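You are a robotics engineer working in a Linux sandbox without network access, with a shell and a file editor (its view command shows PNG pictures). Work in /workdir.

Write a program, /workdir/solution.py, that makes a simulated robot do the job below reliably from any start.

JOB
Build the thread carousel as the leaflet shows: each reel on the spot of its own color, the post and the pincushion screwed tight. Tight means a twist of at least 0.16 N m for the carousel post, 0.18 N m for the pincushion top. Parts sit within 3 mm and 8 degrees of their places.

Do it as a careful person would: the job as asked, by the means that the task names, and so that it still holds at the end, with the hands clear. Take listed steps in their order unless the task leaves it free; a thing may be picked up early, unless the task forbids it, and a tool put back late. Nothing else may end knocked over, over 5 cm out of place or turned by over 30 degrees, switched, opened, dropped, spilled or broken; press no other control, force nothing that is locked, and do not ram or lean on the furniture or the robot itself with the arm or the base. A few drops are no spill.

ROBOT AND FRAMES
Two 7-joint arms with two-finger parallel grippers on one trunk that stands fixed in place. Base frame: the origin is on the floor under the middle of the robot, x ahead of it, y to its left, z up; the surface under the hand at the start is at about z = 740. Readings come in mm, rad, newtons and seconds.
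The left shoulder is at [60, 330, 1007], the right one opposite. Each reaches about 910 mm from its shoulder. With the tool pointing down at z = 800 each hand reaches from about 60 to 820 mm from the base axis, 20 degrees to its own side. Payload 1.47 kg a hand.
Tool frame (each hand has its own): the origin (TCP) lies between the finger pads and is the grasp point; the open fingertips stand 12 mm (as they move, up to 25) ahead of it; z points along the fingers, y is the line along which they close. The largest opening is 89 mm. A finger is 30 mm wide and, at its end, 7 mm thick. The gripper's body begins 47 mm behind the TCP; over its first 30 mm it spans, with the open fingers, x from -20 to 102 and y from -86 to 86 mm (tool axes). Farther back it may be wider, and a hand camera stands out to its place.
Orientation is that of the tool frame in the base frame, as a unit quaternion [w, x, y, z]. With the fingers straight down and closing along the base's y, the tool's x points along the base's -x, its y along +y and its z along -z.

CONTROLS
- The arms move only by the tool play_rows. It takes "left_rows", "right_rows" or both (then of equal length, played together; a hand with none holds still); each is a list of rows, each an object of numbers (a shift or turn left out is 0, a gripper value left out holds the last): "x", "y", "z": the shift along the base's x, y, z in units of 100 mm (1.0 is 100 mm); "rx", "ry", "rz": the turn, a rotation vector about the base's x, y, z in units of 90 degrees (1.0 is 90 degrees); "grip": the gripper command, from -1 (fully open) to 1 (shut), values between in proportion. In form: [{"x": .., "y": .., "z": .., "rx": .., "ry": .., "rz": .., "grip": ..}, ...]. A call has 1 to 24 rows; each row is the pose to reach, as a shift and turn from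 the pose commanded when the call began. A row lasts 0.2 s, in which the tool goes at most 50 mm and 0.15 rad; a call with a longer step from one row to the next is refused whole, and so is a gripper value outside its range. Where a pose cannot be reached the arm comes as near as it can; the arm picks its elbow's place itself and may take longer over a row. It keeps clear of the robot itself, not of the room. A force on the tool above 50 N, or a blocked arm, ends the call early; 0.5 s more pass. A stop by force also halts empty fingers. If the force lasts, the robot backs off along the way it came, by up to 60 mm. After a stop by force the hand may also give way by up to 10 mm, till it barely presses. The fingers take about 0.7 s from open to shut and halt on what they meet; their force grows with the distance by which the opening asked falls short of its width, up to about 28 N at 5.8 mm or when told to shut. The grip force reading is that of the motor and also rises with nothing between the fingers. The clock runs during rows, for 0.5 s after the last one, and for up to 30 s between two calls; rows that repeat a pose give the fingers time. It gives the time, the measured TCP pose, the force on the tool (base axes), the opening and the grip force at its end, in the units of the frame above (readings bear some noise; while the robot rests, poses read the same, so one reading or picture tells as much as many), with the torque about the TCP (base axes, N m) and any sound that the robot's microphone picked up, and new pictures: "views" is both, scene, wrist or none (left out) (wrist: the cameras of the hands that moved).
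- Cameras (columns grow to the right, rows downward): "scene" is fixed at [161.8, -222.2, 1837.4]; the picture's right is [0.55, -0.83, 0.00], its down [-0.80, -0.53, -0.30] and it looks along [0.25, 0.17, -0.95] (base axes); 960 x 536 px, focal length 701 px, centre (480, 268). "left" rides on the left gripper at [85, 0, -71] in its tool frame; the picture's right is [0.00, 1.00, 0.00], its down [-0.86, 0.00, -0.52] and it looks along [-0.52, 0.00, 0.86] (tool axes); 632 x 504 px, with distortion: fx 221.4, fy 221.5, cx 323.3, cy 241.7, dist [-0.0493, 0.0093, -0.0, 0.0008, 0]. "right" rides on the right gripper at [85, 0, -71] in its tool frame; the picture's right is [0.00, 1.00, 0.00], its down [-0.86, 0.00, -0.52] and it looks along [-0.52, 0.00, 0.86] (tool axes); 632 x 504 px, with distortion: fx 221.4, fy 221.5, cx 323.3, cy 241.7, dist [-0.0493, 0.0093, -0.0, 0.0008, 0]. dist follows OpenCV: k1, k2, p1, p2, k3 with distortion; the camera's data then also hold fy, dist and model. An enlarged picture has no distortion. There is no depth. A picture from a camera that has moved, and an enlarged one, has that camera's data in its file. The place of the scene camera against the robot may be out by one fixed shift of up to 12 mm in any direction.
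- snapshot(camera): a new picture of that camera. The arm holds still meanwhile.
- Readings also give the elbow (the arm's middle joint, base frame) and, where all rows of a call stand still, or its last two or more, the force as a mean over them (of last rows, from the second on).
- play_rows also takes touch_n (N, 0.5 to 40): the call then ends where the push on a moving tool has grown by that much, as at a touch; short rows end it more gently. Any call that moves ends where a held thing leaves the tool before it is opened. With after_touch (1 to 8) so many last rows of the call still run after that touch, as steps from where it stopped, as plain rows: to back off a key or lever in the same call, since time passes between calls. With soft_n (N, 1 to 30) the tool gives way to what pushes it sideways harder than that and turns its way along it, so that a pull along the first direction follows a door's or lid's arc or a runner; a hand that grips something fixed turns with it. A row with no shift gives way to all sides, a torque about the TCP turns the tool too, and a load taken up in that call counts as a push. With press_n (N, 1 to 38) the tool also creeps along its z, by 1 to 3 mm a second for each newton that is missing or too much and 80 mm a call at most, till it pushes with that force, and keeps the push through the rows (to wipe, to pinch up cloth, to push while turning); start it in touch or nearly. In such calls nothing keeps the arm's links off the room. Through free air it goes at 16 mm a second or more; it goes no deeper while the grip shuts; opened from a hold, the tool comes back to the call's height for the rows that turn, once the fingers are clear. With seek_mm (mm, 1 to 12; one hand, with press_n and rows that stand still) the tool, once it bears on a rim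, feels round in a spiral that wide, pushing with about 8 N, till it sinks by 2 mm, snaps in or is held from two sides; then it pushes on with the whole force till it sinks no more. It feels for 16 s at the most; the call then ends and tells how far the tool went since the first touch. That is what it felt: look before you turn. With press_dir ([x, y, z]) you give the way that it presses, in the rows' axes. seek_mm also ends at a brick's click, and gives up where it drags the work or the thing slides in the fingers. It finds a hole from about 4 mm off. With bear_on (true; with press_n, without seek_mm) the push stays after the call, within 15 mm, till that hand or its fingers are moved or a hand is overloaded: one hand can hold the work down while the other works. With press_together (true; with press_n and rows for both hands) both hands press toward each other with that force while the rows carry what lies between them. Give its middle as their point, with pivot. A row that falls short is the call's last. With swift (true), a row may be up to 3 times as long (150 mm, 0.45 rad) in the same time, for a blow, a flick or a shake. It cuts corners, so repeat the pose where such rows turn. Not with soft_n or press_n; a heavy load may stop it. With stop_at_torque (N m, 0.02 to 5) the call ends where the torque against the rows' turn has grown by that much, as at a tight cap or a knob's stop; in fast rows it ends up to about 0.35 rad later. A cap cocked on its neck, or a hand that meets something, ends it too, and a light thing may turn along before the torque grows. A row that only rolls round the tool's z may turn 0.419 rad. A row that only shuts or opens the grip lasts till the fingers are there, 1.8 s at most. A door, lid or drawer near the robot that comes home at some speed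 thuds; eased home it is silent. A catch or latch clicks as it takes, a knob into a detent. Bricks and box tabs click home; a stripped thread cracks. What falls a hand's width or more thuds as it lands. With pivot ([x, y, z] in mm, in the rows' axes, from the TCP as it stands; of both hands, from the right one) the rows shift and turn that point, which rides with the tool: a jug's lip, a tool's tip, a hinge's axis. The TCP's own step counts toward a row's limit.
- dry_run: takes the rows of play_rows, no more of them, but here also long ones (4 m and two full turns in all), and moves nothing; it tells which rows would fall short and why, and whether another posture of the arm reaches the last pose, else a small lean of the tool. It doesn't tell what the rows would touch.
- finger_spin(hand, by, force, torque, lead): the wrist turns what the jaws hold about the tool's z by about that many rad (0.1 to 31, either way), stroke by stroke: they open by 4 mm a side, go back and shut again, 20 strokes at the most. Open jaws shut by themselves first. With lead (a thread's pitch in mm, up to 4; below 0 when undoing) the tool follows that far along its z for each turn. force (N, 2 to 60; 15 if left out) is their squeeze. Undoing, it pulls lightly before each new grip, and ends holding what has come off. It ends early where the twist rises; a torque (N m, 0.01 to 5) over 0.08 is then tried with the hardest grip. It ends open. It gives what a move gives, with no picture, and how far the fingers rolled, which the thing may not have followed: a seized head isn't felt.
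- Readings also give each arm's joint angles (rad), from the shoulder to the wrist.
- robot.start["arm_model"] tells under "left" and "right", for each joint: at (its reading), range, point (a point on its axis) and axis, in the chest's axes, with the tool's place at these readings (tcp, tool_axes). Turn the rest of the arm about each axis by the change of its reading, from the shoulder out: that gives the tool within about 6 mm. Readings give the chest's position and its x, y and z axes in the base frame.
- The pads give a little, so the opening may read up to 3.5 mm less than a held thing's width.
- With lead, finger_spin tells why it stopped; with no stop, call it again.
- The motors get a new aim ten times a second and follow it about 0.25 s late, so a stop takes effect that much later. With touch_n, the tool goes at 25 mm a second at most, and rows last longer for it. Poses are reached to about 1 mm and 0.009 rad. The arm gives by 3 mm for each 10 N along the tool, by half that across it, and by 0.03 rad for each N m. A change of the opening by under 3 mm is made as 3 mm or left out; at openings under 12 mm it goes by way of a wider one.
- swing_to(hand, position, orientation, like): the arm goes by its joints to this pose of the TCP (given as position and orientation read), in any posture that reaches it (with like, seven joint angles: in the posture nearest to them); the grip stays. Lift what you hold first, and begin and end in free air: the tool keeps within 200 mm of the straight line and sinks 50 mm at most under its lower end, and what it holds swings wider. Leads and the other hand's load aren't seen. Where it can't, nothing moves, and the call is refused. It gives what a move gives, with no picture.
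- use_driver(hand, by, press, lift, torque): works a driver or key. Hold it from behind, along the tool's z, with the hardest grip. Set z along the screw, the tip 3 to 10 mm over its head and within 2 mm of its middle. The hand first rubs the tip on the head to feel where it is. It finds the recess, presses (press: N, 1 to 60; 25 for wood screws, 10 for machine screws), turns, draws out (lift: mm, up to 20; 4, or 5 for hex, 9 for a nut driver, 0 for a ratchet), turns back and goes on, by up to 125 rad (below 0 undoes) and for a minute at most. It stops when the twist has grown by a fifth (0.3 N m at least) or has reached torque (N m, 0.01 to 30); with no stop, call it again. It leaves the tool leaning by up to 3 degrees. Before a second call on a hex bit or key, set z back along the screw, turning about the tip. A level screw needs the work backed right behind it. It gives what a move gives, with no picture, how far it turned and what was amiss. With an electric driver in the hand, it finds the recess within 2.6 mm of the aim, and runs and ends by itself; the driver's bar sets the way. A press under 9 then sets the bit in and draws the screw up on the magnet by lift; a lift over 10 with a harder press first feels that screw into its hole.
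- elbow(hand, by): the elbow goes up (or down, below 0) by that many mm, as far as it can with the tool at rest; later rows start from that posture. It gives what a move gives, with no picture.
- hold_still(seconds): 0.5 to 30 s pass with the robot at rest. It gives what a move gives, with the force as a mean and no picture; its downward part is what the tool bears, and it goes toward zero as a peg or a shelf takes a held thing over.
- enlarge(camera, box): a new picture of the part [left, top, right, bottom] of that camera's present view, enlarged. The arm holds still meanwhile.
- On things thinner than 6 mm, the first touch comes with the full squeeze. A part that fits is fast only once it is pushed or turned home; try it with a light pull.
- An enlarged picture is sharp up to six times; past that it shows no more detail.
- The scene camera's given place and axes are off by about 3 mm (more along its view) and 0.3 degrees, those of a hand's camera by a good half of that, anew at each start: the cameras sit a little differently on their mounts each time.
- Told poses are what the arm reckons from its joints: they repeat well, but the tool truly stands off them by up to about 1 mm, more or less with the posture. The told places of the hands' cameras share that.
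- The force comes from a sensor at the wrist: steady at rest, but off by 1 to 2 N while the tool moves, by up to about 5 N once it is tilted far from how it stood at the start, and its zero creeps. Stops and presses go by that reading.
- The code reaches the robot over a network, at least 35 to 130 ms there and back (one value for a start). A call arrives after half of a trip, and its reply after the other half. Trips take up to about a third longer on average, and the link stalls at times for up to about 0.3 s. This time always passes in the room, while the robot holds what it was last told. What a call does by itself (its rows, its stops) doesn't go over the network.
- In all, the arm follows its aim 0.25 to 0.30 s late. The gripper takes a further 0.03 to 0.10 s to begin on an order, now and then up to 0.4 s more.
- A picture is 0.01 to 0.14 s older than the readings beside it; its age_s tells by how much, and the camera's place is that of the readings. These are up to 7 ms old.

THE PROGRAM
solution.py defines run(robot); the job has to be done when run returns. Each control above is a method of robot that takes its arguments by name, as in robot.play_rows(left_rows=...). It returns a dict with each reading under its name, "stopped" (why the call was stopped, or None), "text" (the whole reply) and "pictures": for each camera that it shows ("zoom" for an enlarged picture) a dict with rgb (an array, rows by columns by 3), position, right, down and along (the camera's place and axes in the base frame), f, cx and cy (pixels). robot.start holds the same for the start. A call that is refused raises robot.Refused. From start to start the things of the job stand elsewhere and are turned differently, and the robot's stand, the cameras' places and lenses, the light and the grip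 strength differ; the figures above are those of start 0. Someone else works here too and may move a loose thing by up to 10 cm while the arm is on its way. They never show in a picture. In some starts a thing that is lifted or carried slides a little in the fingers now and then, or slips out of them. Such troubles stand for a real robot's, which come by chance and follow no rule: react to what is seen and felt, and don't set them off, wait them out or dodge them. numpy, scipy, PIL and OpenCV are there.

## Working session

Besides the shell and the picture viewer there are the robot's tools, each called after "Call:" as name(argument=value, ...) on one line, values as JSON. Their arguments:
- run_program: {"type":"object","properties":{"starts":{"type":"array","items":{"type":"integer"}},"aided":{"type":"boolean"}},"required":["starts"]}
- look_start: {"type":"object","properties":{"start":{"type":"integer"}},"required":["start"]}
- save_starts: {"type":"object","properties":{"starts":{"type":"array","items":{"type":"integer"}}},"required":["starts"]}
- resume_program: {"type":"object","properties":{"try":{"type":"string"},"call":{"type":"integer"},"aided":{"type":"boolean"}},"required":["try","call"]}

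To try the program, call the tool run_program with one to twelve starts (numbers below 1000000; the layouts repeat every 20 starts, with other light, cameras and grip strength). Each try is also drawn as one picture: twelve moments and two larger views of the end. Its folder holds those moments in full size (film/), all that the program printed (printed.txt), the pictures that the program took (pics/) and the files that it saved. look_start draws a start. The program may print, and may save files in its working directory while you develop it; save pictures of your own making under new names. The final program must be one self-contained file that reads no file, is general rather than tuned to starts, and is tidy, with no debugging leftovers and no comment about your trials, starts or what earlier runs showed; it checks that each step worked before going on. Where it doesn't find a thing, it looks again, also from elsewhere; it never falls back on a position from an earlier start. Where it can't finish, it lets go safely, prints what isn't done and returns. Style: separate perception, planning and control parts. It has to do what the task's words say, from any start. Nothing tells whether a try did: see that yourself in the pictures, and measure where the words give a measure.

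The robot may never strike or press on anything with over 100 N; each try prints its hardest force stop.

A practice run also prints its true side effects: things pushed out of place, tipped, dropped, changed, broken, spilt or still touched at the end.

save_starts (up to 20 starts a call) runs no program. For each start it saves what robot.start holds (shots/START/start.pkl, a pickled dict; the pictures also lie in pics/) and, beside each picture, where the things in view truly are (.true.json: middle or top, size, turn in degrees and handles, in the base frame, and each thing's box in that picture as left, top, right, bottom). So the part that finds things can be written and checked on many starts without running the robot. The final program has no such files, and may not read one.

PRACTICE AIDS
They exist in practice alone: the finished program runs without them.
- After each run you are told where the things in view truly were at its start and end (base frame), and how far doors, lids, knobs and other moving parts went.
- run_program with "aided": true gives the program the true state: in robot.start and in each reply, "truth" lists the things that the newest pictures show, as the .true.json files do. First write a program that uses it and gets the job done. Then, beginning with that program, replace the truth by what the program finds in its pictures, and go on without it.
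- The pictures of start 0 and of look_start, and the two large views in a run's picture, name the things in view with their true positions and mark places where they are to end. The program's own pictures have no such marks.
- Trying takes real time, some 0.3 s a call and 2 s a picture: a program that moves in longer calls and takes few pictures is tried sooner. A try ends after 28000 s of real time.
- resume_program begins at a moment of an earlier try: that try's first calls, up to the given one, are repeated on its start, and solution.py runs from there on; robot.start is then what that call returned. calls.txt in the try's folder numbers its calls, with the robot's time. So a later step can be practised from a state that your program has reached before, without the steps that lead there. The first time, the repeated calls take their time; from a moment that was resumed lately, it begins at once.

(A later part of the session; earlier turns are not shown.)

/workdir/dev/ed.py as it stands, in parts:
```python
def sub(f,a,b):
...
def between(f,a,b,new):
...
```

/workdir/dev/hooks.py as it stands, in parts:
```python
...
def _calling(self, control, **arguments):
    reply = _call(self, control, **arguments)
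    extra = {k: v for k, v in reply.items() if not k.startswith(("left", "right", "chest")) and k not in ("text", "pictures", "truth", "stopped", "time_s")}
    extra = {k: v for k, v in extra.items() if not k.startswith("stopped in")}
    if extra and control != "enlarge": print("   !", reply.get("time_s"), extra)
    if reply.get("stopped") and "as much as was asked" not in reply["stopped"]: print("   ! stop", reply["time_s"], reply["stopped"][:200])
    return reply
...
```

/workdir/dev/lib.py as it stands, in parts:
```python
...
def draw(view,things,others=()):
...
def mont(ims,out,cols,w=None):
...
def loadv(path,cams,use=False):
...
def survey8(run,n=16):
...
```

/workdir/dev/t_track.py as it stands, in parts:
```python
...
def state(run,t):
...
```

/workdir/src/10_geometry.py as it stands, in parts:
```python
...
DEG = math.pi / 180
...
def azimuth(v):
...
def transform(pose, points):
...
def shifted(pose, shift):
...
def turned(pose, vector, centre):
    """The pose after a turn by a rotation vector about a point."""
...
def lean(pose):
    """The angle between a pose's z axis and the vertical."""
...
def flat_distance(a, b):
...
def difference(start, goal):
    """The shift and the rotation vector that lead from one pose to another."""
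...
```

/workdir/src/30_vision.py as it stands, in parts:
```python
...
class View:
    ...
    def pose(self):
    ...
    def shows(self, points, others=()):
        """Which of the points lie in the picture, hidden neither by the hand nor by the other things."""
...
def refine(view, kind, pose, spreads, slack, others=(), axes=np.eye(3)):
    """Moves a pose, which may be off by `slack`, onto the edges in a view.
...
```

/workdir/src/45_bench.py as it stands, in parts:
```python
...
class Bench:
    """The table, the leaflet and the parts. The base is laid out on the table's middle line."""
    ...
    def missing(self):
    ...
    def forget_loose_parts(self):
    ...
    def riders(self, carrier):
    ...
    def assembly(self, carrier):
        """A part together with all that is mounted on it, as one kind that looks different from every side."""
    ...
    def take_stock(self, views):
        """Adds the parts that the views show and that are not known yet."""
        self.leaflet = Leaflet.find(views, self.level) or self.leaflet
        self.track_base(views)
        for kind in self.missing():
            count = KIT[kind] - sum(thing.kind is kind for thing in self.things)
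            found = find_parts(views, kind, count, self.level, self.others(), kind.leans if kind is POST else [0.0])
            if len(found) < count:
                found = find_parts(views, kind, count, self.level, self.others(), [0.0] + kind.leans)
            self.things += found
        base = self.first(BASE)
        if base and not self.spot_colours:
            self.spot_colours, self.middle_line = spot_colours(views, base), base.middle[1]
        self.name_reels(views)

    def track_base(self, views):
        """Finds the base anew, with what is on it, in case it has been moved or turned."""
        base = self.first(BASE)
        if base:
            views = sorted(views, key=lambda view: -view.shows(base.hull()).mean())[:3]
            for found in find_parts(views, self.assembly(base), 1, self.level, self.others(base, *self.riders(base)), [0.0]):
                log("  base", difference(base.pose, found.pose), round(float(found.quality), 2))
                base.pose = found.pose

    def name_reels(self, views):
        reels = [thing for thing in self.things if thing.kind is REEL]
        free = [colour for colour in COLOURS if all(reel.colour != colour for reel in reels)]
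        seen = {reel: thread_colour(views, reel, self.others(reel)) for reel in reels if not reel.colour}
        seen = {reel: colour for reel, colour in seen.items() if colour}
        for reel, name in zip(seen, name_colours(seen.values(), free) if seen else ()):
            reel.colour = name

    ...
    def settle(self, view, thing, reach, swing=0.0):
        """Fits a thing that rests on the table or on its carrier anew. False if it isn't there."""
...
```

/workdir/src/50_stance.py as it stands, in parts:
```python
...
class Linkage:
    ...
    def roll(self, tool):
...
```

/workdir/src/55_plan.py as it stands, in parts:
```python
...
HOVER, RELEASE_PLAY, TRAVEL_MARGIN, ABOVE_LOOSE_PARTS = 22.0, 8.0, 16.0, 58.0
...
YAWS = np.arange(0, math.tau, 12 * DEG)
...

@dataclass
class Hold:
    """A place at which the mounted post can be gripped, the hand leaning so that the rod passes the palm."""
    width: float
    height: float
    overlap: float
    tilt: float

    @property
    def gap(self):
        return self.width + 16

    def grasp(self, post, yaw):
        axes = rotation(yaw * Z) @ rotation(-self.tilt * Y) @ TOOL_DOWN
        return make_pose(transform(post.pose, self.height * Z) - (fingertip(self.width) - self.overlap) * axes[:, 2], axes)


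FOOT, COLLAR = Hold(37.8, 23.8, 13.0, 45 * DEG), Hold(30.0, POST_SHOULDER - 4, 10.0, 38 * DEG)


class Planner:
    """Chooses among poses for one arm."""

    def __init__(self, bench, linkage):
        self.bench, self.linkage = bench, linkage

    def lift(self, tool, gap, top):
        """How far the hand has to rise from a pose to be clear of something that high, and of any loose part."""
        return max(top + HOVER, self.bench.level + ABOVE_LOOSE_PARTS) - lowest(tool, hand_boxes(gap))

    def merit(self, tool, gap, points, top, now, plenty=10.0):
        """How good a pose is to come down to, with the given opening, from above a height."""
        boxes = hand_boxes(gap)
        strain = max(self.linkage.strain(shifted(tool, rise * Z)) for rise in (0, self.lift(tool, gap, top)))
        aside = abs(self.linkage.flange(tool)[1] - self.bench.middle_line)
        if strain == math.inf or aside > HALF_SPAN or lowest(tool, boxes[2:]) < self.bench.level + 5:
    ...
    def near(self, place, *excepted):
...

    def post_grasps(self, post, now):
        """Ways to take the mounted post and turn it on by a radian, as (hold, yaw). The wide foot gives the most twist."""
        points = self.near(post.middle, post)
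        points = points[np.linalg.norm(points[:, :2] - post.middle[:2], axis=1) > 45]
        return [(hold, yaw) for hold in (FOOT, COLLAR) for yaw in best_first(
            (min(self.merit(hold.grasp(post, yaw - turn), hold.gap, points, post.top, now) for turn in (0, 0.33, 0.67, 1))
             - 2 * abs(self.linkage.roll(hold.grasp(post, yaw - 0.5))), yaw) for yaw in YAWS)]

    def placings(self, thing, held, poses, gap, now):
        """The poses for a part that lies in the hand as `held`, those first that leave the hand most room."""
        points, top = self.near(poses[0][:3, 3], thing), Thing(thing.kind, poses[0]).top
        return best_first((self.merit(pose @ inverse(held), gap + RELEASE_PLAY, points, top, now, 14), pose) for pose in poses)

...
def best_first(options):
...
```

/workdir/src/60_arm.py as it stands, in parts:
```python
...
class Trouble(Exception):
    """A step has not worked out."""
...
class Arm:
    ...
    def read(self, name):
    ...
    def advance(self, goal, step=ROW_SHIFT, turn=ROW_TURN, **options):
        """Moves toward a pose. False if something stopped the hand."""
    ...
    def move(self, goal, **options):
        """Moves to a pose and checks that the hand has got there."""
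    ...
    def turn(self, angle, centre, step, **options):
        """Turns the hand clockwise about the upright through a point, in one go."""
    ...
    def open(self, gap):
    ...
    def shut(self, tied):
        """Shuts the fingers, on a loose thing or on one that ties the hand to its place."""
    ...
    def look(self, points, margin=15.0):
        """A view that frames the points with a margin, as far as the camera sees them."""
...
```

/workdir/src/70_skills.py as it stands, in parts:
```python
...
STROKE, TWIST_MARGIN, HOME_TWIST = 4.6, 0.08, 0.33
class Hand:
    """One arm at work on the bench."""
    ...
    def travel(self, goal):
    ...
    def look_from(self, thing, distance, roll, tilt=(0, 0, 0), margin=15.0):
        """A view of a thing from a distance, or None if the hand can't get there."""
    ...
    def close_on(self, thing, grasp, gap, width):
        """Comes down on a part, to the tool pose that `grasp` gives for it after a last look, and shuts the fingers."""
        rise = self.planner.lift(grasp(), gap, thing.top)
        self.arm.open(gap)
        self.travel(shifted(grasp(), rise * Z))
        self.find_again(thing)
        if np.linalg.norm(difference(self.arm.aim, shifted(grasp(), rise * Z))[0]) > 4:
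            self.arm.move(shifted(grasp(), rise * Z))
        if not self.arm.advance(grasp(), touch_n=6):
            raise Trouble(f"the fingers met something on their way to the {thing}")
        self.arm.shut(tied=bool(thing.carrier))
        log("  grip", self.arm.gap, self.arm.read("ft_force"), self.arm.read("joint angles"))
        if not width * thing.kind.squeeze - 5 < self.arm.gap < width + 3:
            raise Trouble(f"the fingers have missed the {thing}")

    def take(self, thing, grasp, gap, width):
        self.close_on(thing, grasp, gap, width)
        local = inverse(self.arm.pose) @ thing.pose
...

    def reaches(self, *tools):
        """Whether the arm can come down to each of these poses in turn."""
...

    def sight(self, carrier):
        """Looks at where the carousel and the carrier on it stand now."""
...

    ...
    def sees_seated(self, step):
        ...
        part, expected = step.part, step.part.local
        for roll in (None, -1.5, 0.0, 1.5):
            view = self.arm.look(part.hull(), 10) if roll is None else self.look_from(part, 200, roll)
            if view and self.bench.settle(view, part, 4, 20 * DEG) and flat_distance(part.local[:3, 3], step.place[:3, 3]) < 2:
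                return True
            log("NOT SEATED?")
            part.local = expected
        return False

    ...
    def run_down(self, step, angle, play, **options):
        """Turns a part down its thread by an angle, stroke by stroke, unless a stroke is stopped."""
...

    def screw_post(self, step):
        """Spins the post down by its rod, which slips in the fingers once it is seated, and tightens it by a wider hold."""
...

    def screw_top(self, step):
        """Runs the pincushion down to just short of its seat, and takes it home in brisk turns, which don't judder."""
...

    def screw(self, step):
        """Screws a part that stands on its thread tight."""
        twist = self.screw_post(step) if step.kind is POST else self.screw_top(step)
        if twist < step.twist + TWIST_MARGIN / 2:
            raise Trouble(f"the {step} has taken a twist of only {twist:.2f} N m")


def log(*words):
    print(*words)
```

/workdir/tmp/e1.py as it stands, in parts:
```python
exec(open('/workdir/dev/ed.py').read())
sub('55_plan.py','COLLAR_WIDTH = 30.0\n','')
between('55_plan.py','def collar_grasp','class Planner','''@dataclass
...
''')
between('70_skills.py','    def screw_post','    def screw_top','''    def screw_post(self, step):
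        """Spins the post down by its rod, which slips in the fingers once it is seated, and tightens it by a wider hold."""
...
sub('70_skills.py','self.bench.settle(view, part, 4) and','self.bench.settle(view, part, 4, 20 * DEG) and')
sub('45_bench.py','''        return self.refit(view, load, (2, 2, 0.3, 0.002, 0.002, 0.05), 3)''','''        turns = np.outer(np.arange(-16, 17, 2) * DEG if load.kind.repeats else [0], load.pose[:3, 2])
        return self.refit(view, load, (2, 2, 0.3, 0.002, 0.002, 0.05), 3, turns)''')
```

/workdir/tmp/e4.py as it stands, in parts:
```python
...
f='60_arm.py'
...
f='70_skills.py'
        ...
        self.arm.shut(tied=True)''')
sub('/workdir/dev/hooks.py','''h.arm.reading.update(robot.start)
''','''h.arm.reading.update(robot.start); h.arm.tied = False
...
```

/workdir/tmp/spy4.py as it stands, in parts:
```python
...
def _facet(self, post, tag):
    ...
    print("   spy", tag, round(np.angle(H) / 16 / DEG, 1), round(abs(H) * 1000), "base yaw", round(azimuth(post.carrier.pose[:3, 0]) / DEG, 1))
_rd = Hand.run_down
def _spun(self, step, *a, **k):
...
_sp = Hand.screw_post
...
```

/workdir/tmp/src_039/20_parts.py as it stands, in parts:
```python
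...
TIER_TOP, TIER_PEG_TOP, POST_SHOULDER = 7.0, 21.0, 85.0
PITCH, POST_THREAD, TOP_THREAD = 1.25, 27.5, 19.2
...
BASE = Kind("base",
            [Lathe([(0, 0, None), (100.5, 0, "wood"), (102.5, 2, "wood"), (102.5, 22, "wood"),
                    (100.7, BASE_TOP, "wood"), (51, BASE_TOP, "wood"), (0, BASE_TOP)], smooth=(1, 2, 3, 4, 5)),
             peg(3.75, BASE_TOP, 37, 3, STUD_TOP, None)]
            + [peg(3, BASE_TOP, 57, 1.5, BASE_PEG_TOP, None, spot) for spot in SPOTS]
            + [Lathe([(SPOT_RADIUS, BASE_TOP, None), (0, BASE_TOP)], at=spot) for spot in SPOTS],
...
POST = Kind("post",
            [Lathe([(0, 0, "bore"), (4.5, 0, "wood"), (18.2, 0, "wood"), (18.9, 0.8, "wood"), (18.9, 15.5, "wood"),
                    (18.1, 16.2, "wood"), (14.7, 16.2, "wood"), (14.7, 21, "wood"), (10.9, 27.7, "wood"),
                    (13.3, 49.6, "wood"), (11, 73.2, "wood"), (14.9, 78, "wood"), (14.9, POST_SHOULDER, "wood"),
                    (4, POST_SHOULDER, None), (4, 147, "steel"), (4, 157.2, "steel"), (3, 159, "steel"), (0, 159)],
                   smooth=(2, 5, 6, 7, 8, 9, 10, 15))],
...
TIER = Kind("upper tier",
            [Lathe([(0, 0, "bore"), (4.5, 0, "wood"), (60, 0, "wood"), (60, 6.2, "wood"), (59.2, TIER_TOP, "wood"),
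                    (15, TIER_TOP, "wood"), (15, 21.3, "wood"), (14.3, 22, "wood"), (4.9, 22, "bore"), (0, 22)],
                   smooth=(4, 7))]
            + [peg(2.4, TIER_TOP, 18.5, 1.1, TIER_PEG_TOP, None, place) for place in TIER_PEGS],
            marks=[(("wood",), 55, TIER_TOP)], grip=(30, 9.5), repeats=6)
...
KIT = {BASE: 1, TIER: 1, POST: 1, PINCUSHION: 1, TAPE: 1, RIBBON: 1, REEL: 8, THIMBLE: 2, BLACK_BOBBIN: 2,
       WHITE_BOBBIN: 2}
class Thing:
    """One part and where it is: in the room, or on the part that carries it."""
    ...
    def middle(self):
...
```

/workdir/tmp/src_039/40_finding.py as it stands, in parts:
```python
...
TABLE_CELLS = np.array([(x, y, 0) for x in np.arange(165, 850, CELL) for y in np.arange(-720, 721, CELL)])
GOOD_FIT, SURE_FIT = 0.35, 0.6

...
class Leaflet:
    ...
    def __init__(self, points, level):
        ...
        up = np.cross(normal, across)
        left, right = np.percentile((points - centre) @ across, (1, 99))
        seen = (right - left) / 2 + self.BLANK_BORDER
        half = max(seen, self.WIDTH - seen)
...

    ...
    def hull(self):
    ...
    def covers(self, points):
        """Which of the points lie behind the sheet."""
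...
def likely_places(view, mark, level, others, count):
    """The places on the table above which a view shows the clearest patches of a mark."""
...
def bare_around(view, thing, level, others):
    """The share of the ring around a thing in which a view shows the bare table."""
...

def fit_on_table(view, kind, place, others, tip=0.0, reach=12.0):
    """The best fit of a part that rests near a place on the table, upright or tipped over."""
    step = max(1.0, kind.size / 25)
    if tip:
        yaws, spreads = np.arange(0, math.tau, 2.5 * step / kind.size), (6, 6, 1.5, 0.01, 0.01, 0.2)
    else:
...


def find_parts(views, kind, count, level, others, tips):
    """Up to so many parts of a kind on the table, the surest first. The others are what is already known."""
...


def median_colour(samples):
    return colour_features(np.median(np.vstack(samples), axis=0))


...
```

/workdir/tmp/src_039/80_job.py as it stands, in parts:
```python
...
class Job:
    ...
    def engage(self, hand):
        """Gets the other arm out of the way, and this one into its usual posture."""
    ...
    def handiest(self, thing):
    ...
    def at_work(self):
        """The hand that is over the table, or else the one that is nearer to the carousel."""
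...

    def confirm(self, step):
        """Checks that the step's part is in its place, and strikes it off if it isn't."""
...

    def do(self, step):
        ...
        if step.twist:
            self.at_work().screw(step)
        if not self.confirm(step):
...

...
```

```bash
cd /workdir && cat > tmp/e2.py <<'E'
exec(open('/workdir/dev/ed.py').read())
sub('40_finding.py','GOOD_FIT, SURE_FIT = 0.35, 0.6','GOOD_FIT, SURE_FIT = 0.35, 0.57')
sub('40_finding.py','''        left, right = np.percentile((points - centre) @ across, (1, 99))
''','''        along = np.sort((points[points[:, 2] > np.percentile(points[:, 2], 30)] - centre) @ across)
        first = np.argmax(np.searchsorted(along, along + self.WIDTH) - np.arange(len(along)))
        left, right = np.percentile(along[first:np.searchsorted(along, along[first] + self.WIDTH)], (1, 99))
''')
between('40_finding.py','def find_parts(','def median_colour','''@dataclass
class Find:
    """A part as it was made out in one view, and how well."""
    thing: Thing
    quality: float
    eye: np.ndarray

    def bears_out(self, other):
        """Whether this is the same part, well seen from another place."""
        return (self.quality > GOOD_FIT and np.linalg.norm(self.eye - other.eye) > 30
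                and np.linalg.norm(self.thing.middle - other.thing.middle) < 12
                and self.thing.pose[:3, 2] @ other.thing.pose[:3, 2] > 0.9 * (1 if self.thing.kind is POST else -2))


def find_parts(views, kind, count, level, others, tips, least):
    """Up to so many parts of a kind on the table, the surest first. Those that aren't sure have to be seen twice."""
    finds = []
    for view in views:
        sure = [find.thing for find in finds if find.quality > SURE_FIT]
        for place in sum((likely_places(view, mark, level, others + sure, count + 1) for mark in kind.marks), []):
            for tip in tips:
                fit = fit_on_table(view, kind, place, others, tip)
                thing = Thing(kind, fit.pose)
                in_view, bare = view.shows(thing.hull(), others).mean(), bare_around(view, thing, level, others)
                finds.append(Find(thing, fit.quality * math.sqrt(in_view) * min(bare / 0.6, 1), view.eye))
    parts = []
    for find in sorted(finds, key=lambda find: -find.quality):
        find.thing.quality = find.quality
        if (find.quality > least and (find.quality > SURE_FIT or any(other.bears_out(find) for other in finds))
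                and not any(other.covers(find.thing.middle) for other in parts + others)):
            parts.append(find.thing)
    return parts[:count]


''')
sub('40_finding.py','''        return (self.quality > GOOD_FIT and np.linalg.norm(self.eye - other.eye) > 30
                and np.linalg.norm(self.thing.middle - other.thing.middle) < 12
                and self.thing.pose[:3, 2] @ other.thing.pose[:3, 2] > 0.9 * (1 if self.thing.kind is POST else -2))''',
'''        return (self.quality > GOOD_FIT and np.linalg.norm(self.eye - other.eye) > 30
                and np.linalg.norm(self.thing.middle - other.thing.middle) < 10
                and abs(self.thing.pose[:3, 2] @ other.thing.pose[:3, 2]) > 0.9)''')
sub('40_finding.py','def fit_on_table(view, kind, place, others, tip=0.0, reach=12.0):','def fit_on_table(view, kind, place, others, tip=0.0):')
sub('40_finding.py','''    step = max(1.0, kind.size / 25)
''','''    step, reach = max(1.0, kind.size / 25), 0.15 * kind.height + 10 if tip else 0.2 * kind.radius + 8
''')
between('45_bench.py','        for kind in self.missing():','        base = self.first(BASE)\n        if base and not','''        for least in (SURE_FIT, GOOD_FIT):
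            for kind in self.missing():
                count = KIT[kind] - sum(thing.kind is kind for thing in self.things)
                tips = [0.0] + kind.leans if least < SURE_FIT or kind is POST else [0.0]
                self.things += find_parts(views, kind, count, self.level, self.others(), tips, least)
''')
between('45_bench.py','    def track_base','    def name_reels','''    def track_base(self, views):
        """Finds the base anew, with what is on it. It is taken to have stayed unless it fits clearly better elsewhere."""
        base = self.first(BASE)
        if not base:
            return
        kind, others, fits = self.assembly(base), self.others(base, *self.riders(base)), []
        for view in sorted(views, key=lambda view: -view.shows(base.hull()).mean())[:3]:
            fits.append((0.08, view, refine(view, kind, base.pose, (6, 6, 0.3, 0.003, 0.003, 0.1), 5, others)))
            fits += [(0.0, view, fit_on_table(view, kind, place, others))
                     for place in likely_places(view, kind.marks[0], self.level, others, 2)]
        log("  base", [(b, round(f.quality, 2), difference(base.pose, f.pose)[0].round(1).tolist(), round(difference(base.pose, f.pose)[1][2] / DEG, 1)) for b, _, f in fits])
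        poses = best_first((fit.quality * math.sqrt(view.shows(transform(fit.pose, kind.hull)).mean()) + bonus, fit.pose)
                           for bonus, view, fit in fits if fit.quality > GOOD_FIT)
        base.pose = next(iter(poses), base.pose)

''')
between('70_skills.py','        for roll in (None, -1.5, 0.0, 1.5):','            log("NOT SEATED?")','''        for roll in (None, -1.5, 0.0, 1.5):
            if roll is not None and self.look_from(part, 220, roll):
                self.sight(self.bench.first(TIER if step.carrier is TIER else BASE))
            if (self.bench.settle(self.arm.look(part.hull(), 10), part, 4, 20 * DEG)
                    and flat_distance(part.local[:3, 3], step.place[:3, 3]) < 2):
                return True
''')
between('55_plan.py','    def post_grasps','    def placings','''    def post_yaws(self, post, hold, now):
        """Yaws from which the mounted post can be taken by a hold and turned home, the best first."""
        points = self.near(post.middle, post)
        points = points[np.linalg.norm(points[:, :2] - post.middle[:2], axis=1) > 45]
        turns = np.linspace(0, sum(TIGHTENING), 4)
        return best_first((min(self.merit(hold.grasp(post, yaw - turn), hold.gap, points, post.top, now) for turn in turns), yaw)
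                          for yaw in YAWS)

''')
sub('55_plan.py','''FOOT, COLLAR = Hold(37.8, 23.8, 13.0, 45 * DEG), Hold(30.0, POST_SHOULDER - 4, 10.0, 38 * DEG)
''','''FOOT, COLLAR = Hold(37.8, 23.8, 13.0, 45 * DEG), Hold(30.0, POST_SHOULDER - 4, 10.0, 38 * DEG)
TIGHTENING = (0.5, 0.1, 0.1, 0.1)
''')
between('70_skills.py','    def screw_post','    def screw_top','''    def spin_post(self, step):
        """Spins the post down by its rod, which slips in the fingers once it is seated."""
        self.run_down(step, POST_THREAD + STROKE, RELEASE_PLAY)
        self.arm.open(COLLAR.gap)
        self.arm.move(shifted(self.arm.aim, 70 * Z))
        step.part.local = step.place

    def tighten_post(self, post, hold):
        """Turns the seated post home by a hold. Returns the twist that it took, or None if this hand can't get that hold."""
        yaw = next((yaw for yaw in self.planner.post_yaws(post, hold, self.arm.aim)
                    if self.reaches(hold.grasp(post, yaw), hold.grasp(post, yaw - sum(TIGHTENING)))), None)
        if yaw is None:
            return None
        log(" hold", self.arm.side, hold, yaw / DEG)
        self.look_over_base()
        grasp = hold.grasp(post, yaw)
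        rise = self.planner.lift(grasp, hold.gap, post.top)
        self.arm.open(hold.gap)
        self.travel(shifted(grasp, rise * Z))
        self.descend(post, grasp)
        idle, twist = self.twist(post.middle), 0.0
        self.grip(post, hold.width)
        for angle in TIGHTENING:
            if twist < HOME_TWIST:
                self.arm.turn(angle, post.middle, 0.04, press_n=8, press_dir=[0, 0, -1])
                twist = max(twist, self.twist(post.middle) - idle)
                log("  twists", angle, round(self.twist(post.middle) - idle, 2), "idle", round(idle, 2), self.arm.read("ft_force"), self.arm.read("position"))
        self.arm.open(hold.gap)
        self.arm.move(shifted(self.arm.aim, rise * Z))
        self.look_over_base()
        return twist

''')
between('70_skills.py','    def screw(self, step):','def log(','\n')
between('70_skills.py','        if not self.arm.advance(grasp(), touch_n=6):','    def take(','''        self.descend(thing, grasp())
        self.grip(thing, width)

    def descend(self, thing, grasp):
        if not self.arm.advance(grasp, touch_n=6):
            raise Trouble(f"the fingers met something on their way to the {thing}")

    def grip(self, thing, width):
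        self.arm.shut(tied=bool(thing.carrier))
        log("  grip", self.arm.gap, self.arm.read("ft_force"), self.arm.read("grasp_force"), self.arm.read("joint angles"))
        if not width * thing.kind.squeeze - 5 < self.arm.gap < width + 3:
            raise Trouble(f"the fingers have missed the {thing}")

''')
sub('70_skills.py','''    def sight(self, carrier):''','''    def look_over_base(self):
        """Looks at the base from well above, in case it has been dragged or turned."""
        view = self.look_from(self.bench.first(BASE), 280, self.linkage.roll(self.arm.aim), margin=45)
        self.bench.track_base([view] if view else [])

    def sight(self, carrier):''')
sub('80_job.py','''    def confirm(self, step):''','''    def screw(self, step):
        """Screws a part that stands on its thread tight. The post's wide foot gives more twist than its collar."""
        if step.kind is POST:
            self.at_work().spin_post(step)
            twists = (self.engage(hand).tighten_post(step.part, hold)
                      for hold in (FOOT, COLLAR) for hand in self.handiest(step.part))
            twist = next((twist for twist in twists if twist is not None), 0.0)
        else:
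            twist = self.at_work().screw_top(step)
        if twist < step.twist + TWIST_MARGIN / 2:
            raise Trouble(f"the {step} has taken a twist of only {twist:.2f} N m")

    def confirm(self, step):''')
sub('80_job.py','self.at_work().screw(step)','self.screw(step)')
# quieter hook
sub('/workdir/dev/hooks.py','if not k.startswith("stopped in")}','if not k.startswith(("stopped in", "stops so far", "hardest"))}')
E
python tmp/e2.py
python - <<'E'
s=open('/workdir/tmp/spy4.py').read()
s=s[:s.index('_rd = Hand.run_down')]+'''_sp = Hand.spin_post
def _spun(self, step):
    _sp(self, step); _facet(self, step.part, "spun")
Hand.spin_post = _spun
_tp = Hand.tighten_post
def _post(self, post, hold):
    twist = _tp(self, post, hold)
    if twist is None: return None
    _facet(self, post, f"tight {twist:.2f}")
    twist = _tp(self, post, hold); _facet(self, post, f"again {twist:.2f}")
    return twist
Hand.tighten_post = _post
'''
open('/workdir/tmp/spy4.py','w').write(s)
E
dev/build.sh tmp/spy4.py
cat > dev/t_stock.py <<'E'
exec(open('/workdir/dev/t_track.py').read().split("if __name__")[0])
import re
log=lambda *a:None
for run in sys.argv[1:]:
    run,_,v0=run.partition(':'); v0=int(v0 or 0); t=time.time()
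    if v0==0:
        vs=survey8('runs/'+run,20); b=Bench()
    else:
        cams={}; vs=[loadv(f'runs/{run}/v{k:03d}',cams,True) for k in range(v0,v0+20)]
        b=state(run,vs[-1].d['time']).bench; b.touched=np.zeros((0,3)); b.forget_loose_parts()
    b.take_stock(vs)
    print(run,v0,'missing',[k.name for k in b.missing()],'leaf',b.leaflet.pose[:2,3].round(),b.leaflet.box[0,1,0].round(),round(time.time()-t),'s',
      [(str(t),t.middle.round().astype(int).tolist(),round(lean(t.pose)/DEG),round(float(t.quality),2)) for t in b.things if not t.carrier and (t.quality<SURE_FIT or (t.kind is POST)==t.standing)],flush=True)
E
python dev/t_stock.py 041_start16:35 035_start14 035_start15 035_start15:20 020_start10 020_start7 020_start11 035_start19
```

```text
2132 solution.py
041_start16 35 missing [] leaf [634. 107.] 201.0 41 s [('post', [348, -59, 819], 0, 0.6)]
035_start14 0 missing ['post'] leaf [761.  15.] 183.0 50 s []
035_start15 0 missing [] leaf [618. 127.] 205.0 36 s []
035_start15 20 missing ['reel'] leaf [616.  90.] 168.0 95 s [('pincushion', [283, 310, 764], 0, 0.48)]
020_start10 0 missing ['thimble', 'white bobbin'] leaf [576.  34.] 208.0 97 s []
020_start7 0 missing [] leaf [716. 115.] 185.0 49 s [('pincushion', [500, 264, 764], 0, 0.54)]
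020_start11 0 missing ['post'] leaf [ 697. -129.] 200.0 43 s []
035_start19 0 missing ['post'] leaf [727. -24.] 199.0 57 s []
```

Call:
run_program(starts=[18,19], aided=true)

```text
start 18: the program ran to its end; ended at 329 s after 210 calls; force stops 0; side effects: none; picture: runs/042_start18/film.png
truly, at the start (base frame, mm): quilting thread reel middle [372.0, 425.0, 763.0], turned -47.0 degrees; quilting thread reel middle [312.0, 526.0, 763.0], turned 32.0 degrees; quilting thread reel middle [557.0, 418.0, 763.0], turned -142.0 degrees; quilting thread reel middle [420.0, 502.0, 763.0], turned -61.0 degrees; quilting thread reel middle [587.0, 355.0, 763.0], turned -143.0 degrees; quilting thread reel middle [369.0, 335.0, 763.0], turned 130.0 degrees; quilting thread reel middle [559.0, 493.0, 763.0], turned -9.0 degrees; quilting thread reel middle [692.0, 516.0, 763.0], turned 29.0 degrees; upper tier middle [658.0, -162.0, 751.0], turned -176.0 degrees; brass thimble middle [349.0, -3.0, 751.0], turned 174.0 degrees; wound bobbin middle [289.0, 145.0, 746.0], turned 113.0 degrees; wound bobbin middle [327.0, 60.0, 746.0], turned -8.0 degrees; brass thimble middle [302.0, -268.0, 751.0], turned 72.0 degrees; wound bobbin middle [402.0, -29.0, 746.0], turned 160.0 degrees; wound bobbin middle [371.0, -257.0, 746.0], turned 135.0 degrees; ribbon roll middle [491.0, -189.0, 750.0], turned -127.0 degrees
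truly, at the end (base frame, mm): quilting thread reel middle [372.0, 425.0, 763.0], turned -47.0 degrees; quilting thread reel middle [312.0, 526.0, 763.0], turned 32.0 degrees; quilting thread reel middle [557.0, 418.0, 763.0], turned -142.0 degrees; quilting thread reel middle [420.0, 502.0, 763.0], turned -61.0 degrees; quilting thread reel middle [587.0, 355.0, 763.0], turned -143.0 degrees; quilting thread reel middle [369.0, 335.0, 763.0], turned 130.0 degrees; quilting thread reel middle [559.0, 493.0, 763.0], turned -9.0 degrees; quilting thread reel middle [692.0, 516.0, 763.0], turned 29.0 degrees; upper tier middle [658.0, -162.0, 751.0], turned -176.0 degrees; brass thimble middle [349.0, -3.0, 751.0], turned 174.0 degrees; wound bobbin middle [289.0, 145.0, 746.0], turned 113.0 degrees; wound bobbin middle [327.0, 60.0, 746.0], turned -8.0 degrees; brass thimble middle [302.0, -268.0, 751.0], turned 72.0 degrees; wound bobbin middle [402.0, -29.0, 746.0], turned 160.0 degrees; wound bobbin middle [371.0, -257.0, 746.0], turned 135.0 degrees; ribbon roll middle [491.0, -189.0, 750.0], turned -127.0 degrees

start 19: the program ran to its end; ended at 409 s after 271 calls; force stops 0; side effects: none; picture: runs/042_start19/film.png
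truly, at the start (base frame, mm): quilting thread reel middle [423.0, 175.0, 763.0], turned 44.0 degrees; quilting thread reel middle [552.0, 145.0, 763.0], turned 71.0 degrees; quilting thread reel middle [549.0, 244.0, 763.0], turned -140.0 degrees; quilting thread reel middle [344.0, 118.0, 763.0], turned -174.0 degrees; quilting thread reel middle [613.0, 255.0, 763.0], turned -180.0 degrees; quilting thread reel middle [509.0, 334.0, 763.0], turned -83.0 degrees; quilting thread reel middle [368.0, 428.0, 763.0], turned 149.0 degrees; quilting thread reel middle [672.0, 215.0, 763.0], turned -45.0 degrees; upper tier middle [557.0, -222.0, 751.0], turned -176.0 degrees; brass thimble middle [390.0, -317.0, 751.0], turned -21.0 degrees; wound bobbin middle [370.0, -87.0, 746.0], turned 135.0 degrees; wound bobbin middle [649.0, -351.0, 746.0], turned -154.0 degrees; brass thimble middle [648.0, -245.0, 751.0], turned 164.0 degrees; wound bobbin middle [416.0, -253.0, 746.0], turned 123.0 degrees; wound bobbin middle [571.0, -466.0, 746.0], turned -141.0 degrees; ribbon roll middle [482.0, -333.0, 750.0], turned 15.0 degrees
truly, at the end (base frame, mm): quilting thread reel middle [423.0, 175.0, 763.0], turned 44.0 degrees; quilting thread reel middle [552.0, 145.0, 763.0], turned 71.0 degrees; quilting thread reel middle [549.0, 244.0, 763.0], turned -140.0 degrees; quilting thread reel middle [344.0, 118.0, 763.0], turned -174.0 degrees; quilting thread reel middle [613.0, 255.0, 763.0], turned -180.0 degrees; quilting thread reel middle [509.0, 334.0, 763.0], turned -83.0 degrees; quilting thread reel middle [368.0, 428.0, 763.0], turned 149.0 degrees; quilting thread reel middle [672.0, 215.0, 763.0], turned -45.0 degrees; upper tier middle [557.0, -222.0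, 751.0], turned -176.0 degrees; brass thimble middle [390.0, -317.0, 751.0], turned -21.0 degrees; wound bobbin middle [370.0, -87.0, 746.0], turned 135.0 degrees; wound bobbin middle [649.0, -351.0, 746.0], turned -154.0 degrees; brass thimble middle [648.0, -245.0, 751.0], turned 164.0 degrees; wound bobbin middle [416.0, -253.0, 746.0], turned 123.0 degrees; wound bobbin middle [571.0, -466.0, 746.0], turned -141.0 degrees; ribbon roll middle [482.0, -333.0, 750.0], turned 15.0 degrees
```

```bash
cd /workdir && for s in 18 19; do sed 's/  */ /g' runs/042_start$s/printed.txt | grep -E "spy|hold|twists|TROUBLE|base \[\(|grip [23][0-9]|Error|! stop" | cut -c1-200 | head -50; done
```

```text
 grip 26.4 [0.1, -0.3, -0.2] 21.9 [-0.433, 0.304, 0.476, 2.347, -0.276, 0.534, -0.656]
 grip 26.4 [0.1, -0.6, -0.7] 22.7 [-0.476, 0.487, 0.492, 2.086, 0.101, 1.047, 0.588]
 spy spun 5.8 9 base yaw -0.0
 hold left Hold(width=37.8, height=23.8, overlap=13.0, tilt=0.7853981633974483) 108.00000000000001
 base [(0.08, np.float32(0.63), [0.6, 0.8, 0.2], np.float64(0.0)), (0.0, np.float32(0.63), [0.5, 0.8, 0.4], np.float64(0.1))]
 grip 37.2 [-0.1, 0.1, 0.5] 21.9 [0.583, 0.705, 0.07, 1.62, -0.457, 1.525, -0.412]
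 twists 0.5 0.38 idle 0.08 [-0.9, 0.0, 4.7] [473.9, 143.0, 794.0]
 base [(0.08, np.float32(0.62), [-0.2, -0.2, 0.1], np.float64(-0.0)), (0.0, np.float32(0.62), [-0.2, -0.2, 0.2], np.float64(-0.0))]
 spy tight 0.38 5.5 11 base yaw 0.0
 hold left Hold(width=37.8, height=23.8, overlap=13.0, tilt=0.7853981633974483) 108.00000000000001
 base [(0.08, np.float32(0.6), [-0.2, 0.4, 0.0], np.float64(-0.0)), (0.0, np.float32(0.6), [-0.3, 0.4, 0.0], np.float64(0.0))]
 grip 37.6 [-0.4, -0.6, 0.9] 21.5 [0.548, 0.702, 0.113, 1.627, -0.478, 1.525, -0.396]
 twists 0.5 0.43 idle 0.1 [-3.8, -3.3, 7.0] [473.6, 140.0, 791.8]
 base [(0.08, np.float32(0.62), [0.1, -0.3, 0.2], np.float64(-0.0)), (0.0, np.float32(0.62), [0.1, -0.4, 0.3], np.float64(-0.0))]
 spy again 0.43 4.9 7 base yaw -0.0
 base [(0.08, np.float32(0.68), [-0.4, -0.2, -0.2], np.float64(-0.0)), (0.0, np.float32(0.68), [-0.2, -0.1, -0.5], np.float64(-0.0)), (0.08, np.float32(0.67), [1.3, 3.3, -0.2], np.float64(0.1)), (0.0,
 base [(0.08, np.float32(0.69), [-0.0, 0.0, -0.0], np.float64(0.0)), (0.0, np.float32(0.68), [-0.0, 0.1, -0.1], np.float64(0.0)), (0.08, np.float32(0.69), [1.8, 3.1, 0.2], np.float64(0.1)), (0.0, np.f
 grip 26.9 [-0.5, 0.3, 0.1] 28.2 [-0.201, 0.291, -0.012, 2.351, -0.925, 0.663, -0.88]
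 spy spun 7.8 9 base yaw 0.0
 hold left Hold(width=37.8, height=23.8, overlap=13.0, tilt=0.7853981633974483) 72.0
 base [(0.08, np.float32(0.62), [-0.8, -0.4, 0.1], np.float64(-0.1)), (0.0, np.float32(0.61), [-0.8, -0.4, 0.1], np.float64(-0.1))]
 grip 37.8 [0.9, -0.4, 0.3] 27.8 [0.84, 0.897, 0.065, 1.304, -0.686, 1.48, -0.737]
 twists 0.5 0.31 idle -0.05 [-1.1, 1.7, 7.8] [519.4, -5.2, 794.2]
 twists 0.1 0.44 idle -0.05 [-1.0, 1.0, 7.3] [519.1, -4.4, 794.3]
 base [(0.08, np.float32(0.6), [-0.2, 0.4, -0.1], np.float64(-0.0)), (0.0, np.float32(0.6), [-0.2, 0.4, -0.2], np.float64(-0.0))]
 spy tight 0.44 9.8 7 base yaw -0.1
 hold left Hold(width=37.8, height=23.8, overlap=13.0, tilt=0.7853981633974483) 72.0
 base [(0.08, np.float32(0.59), [-0.3, -0.2, 0.3], np.float64(-0.0)), (0.0, np.float32(0.6), [-0.1, -0.2, 0.5], np.float64(-0.0))]
 grip 37.1 [-0.1, 0.4, 0.2] 27.7 [0.859, 0.894, 0.037, 1.309, -0.668, 1.47, -0.742]
 twists 0.5 0.12 idle -0.02 [-1.8, 0.4, 6.5] [517.9, -6.5, 792.2]
 twists 0.1 0.22 idle -0.02 [-2.8, 0.1, 5.3] [517.2, -5.7, 792.0]
 twists 0.1 0.48 idle -0.02 [-3.0, 2.0, 8.0] [517.6, -4.2, 792.0]
 base [(0.08, np.float32(0.61), [-0.1, -0.2, -0.1], np.float64(-0.2)), (0.0, np.float32(0.62), [-0.1, -0.1, -0.3], np.float64(-0.2))]
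 spy again 0.48 9.2 3 base yaw -0.3
```

```bash
cd /workdir && cat > tmp/t_post.py <<'E'
exec(open('/workdir/dev/lib.py').read())
ims=[]
for run,p in (('035_start19',[471,-471]),('035_start14',[728,-498]),('020_start11',[498,-521])):
    vs=survey8('runs/'+run,20)
    for k in range(10,16):
        v=vs[k]
        for place in likely_places(v,POST.marks[0],740.,[],4):
            if flat_distance(place,p)>110: continue
            t0=time.time(); f=fit_on_table(v,POST,place,[],POST.leans[0]); t=Thing(POST,f.pose)
            print(run,k,place.round(),t.middle.round(),round(azimuth(f.pose[:3,2])/DEG),'edges',round(f.edges,2),'col',round(f.colours,2),'in',v.shows(t.hull()).mean().round(2),'bare',round(bare_around(v,t,740.,[]),2),round(time.time()-t0,1))
            if flat_distance(t.middle,p)<15 and len(ims)<12 and (not ims or last!=(run,k)): ims.append(draw(v,[(POST,f.pose)])); last=(run,k)
mont(ims,'tmp/m.png',3,560)
E
python tmp/t_post.py
```

```text
035_start19 10 [ 470. -525.  740.] [ 473. -496.  755.] 82 edges 0.24 col 0.51 in 0.99 bare 1.0 0.4
035_start19 10 [ 470. -488.  740.] [ 471. -471.  755.] 84 edges 0.7 col 0.49 in 1.0 bare 1.0 0.3
035_start19 10 [ 465. -552.  740.] [ 472. -523.  755.] 82 edges 0.25 col 0.35 in 0.78 bare 1.0 0.4
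035_start19 11 [ 467. -489.  740.] [ 475. -472.  755.] 81 edges 0.52 col 0.58 in 1.0 bare 1.0 0.4
035_start19 11 [ 467. -526.  740.] [ 472. -496.  755.] 81 edges 0.28 col 0.45 in 0.99 bare 1.0 0.4
035_start19 12 [ 470. -464.  740.] [ 471. -471.  755.] 84 edges 0.67 col 0.61 in 0.38 bare 1.0 0.4
020_start11 10 [ 486. -526.  740.] [ 499. -521.  755.] 95 edges 0.86 col 0.33 in 0.27 bare 1.0 0.3
020_start11 10 [ 486. -584.  740.] [ 488. -551.  755.] -176 edges 0.17 col 0.34 in 0.35 bare 1.0 0.4
020_start11 11 [ 504. -547.  740.] [ 498. -521.  755.] 96 edges 0.69 col 0.44 in 1.0 bare 1.0 0.4
```

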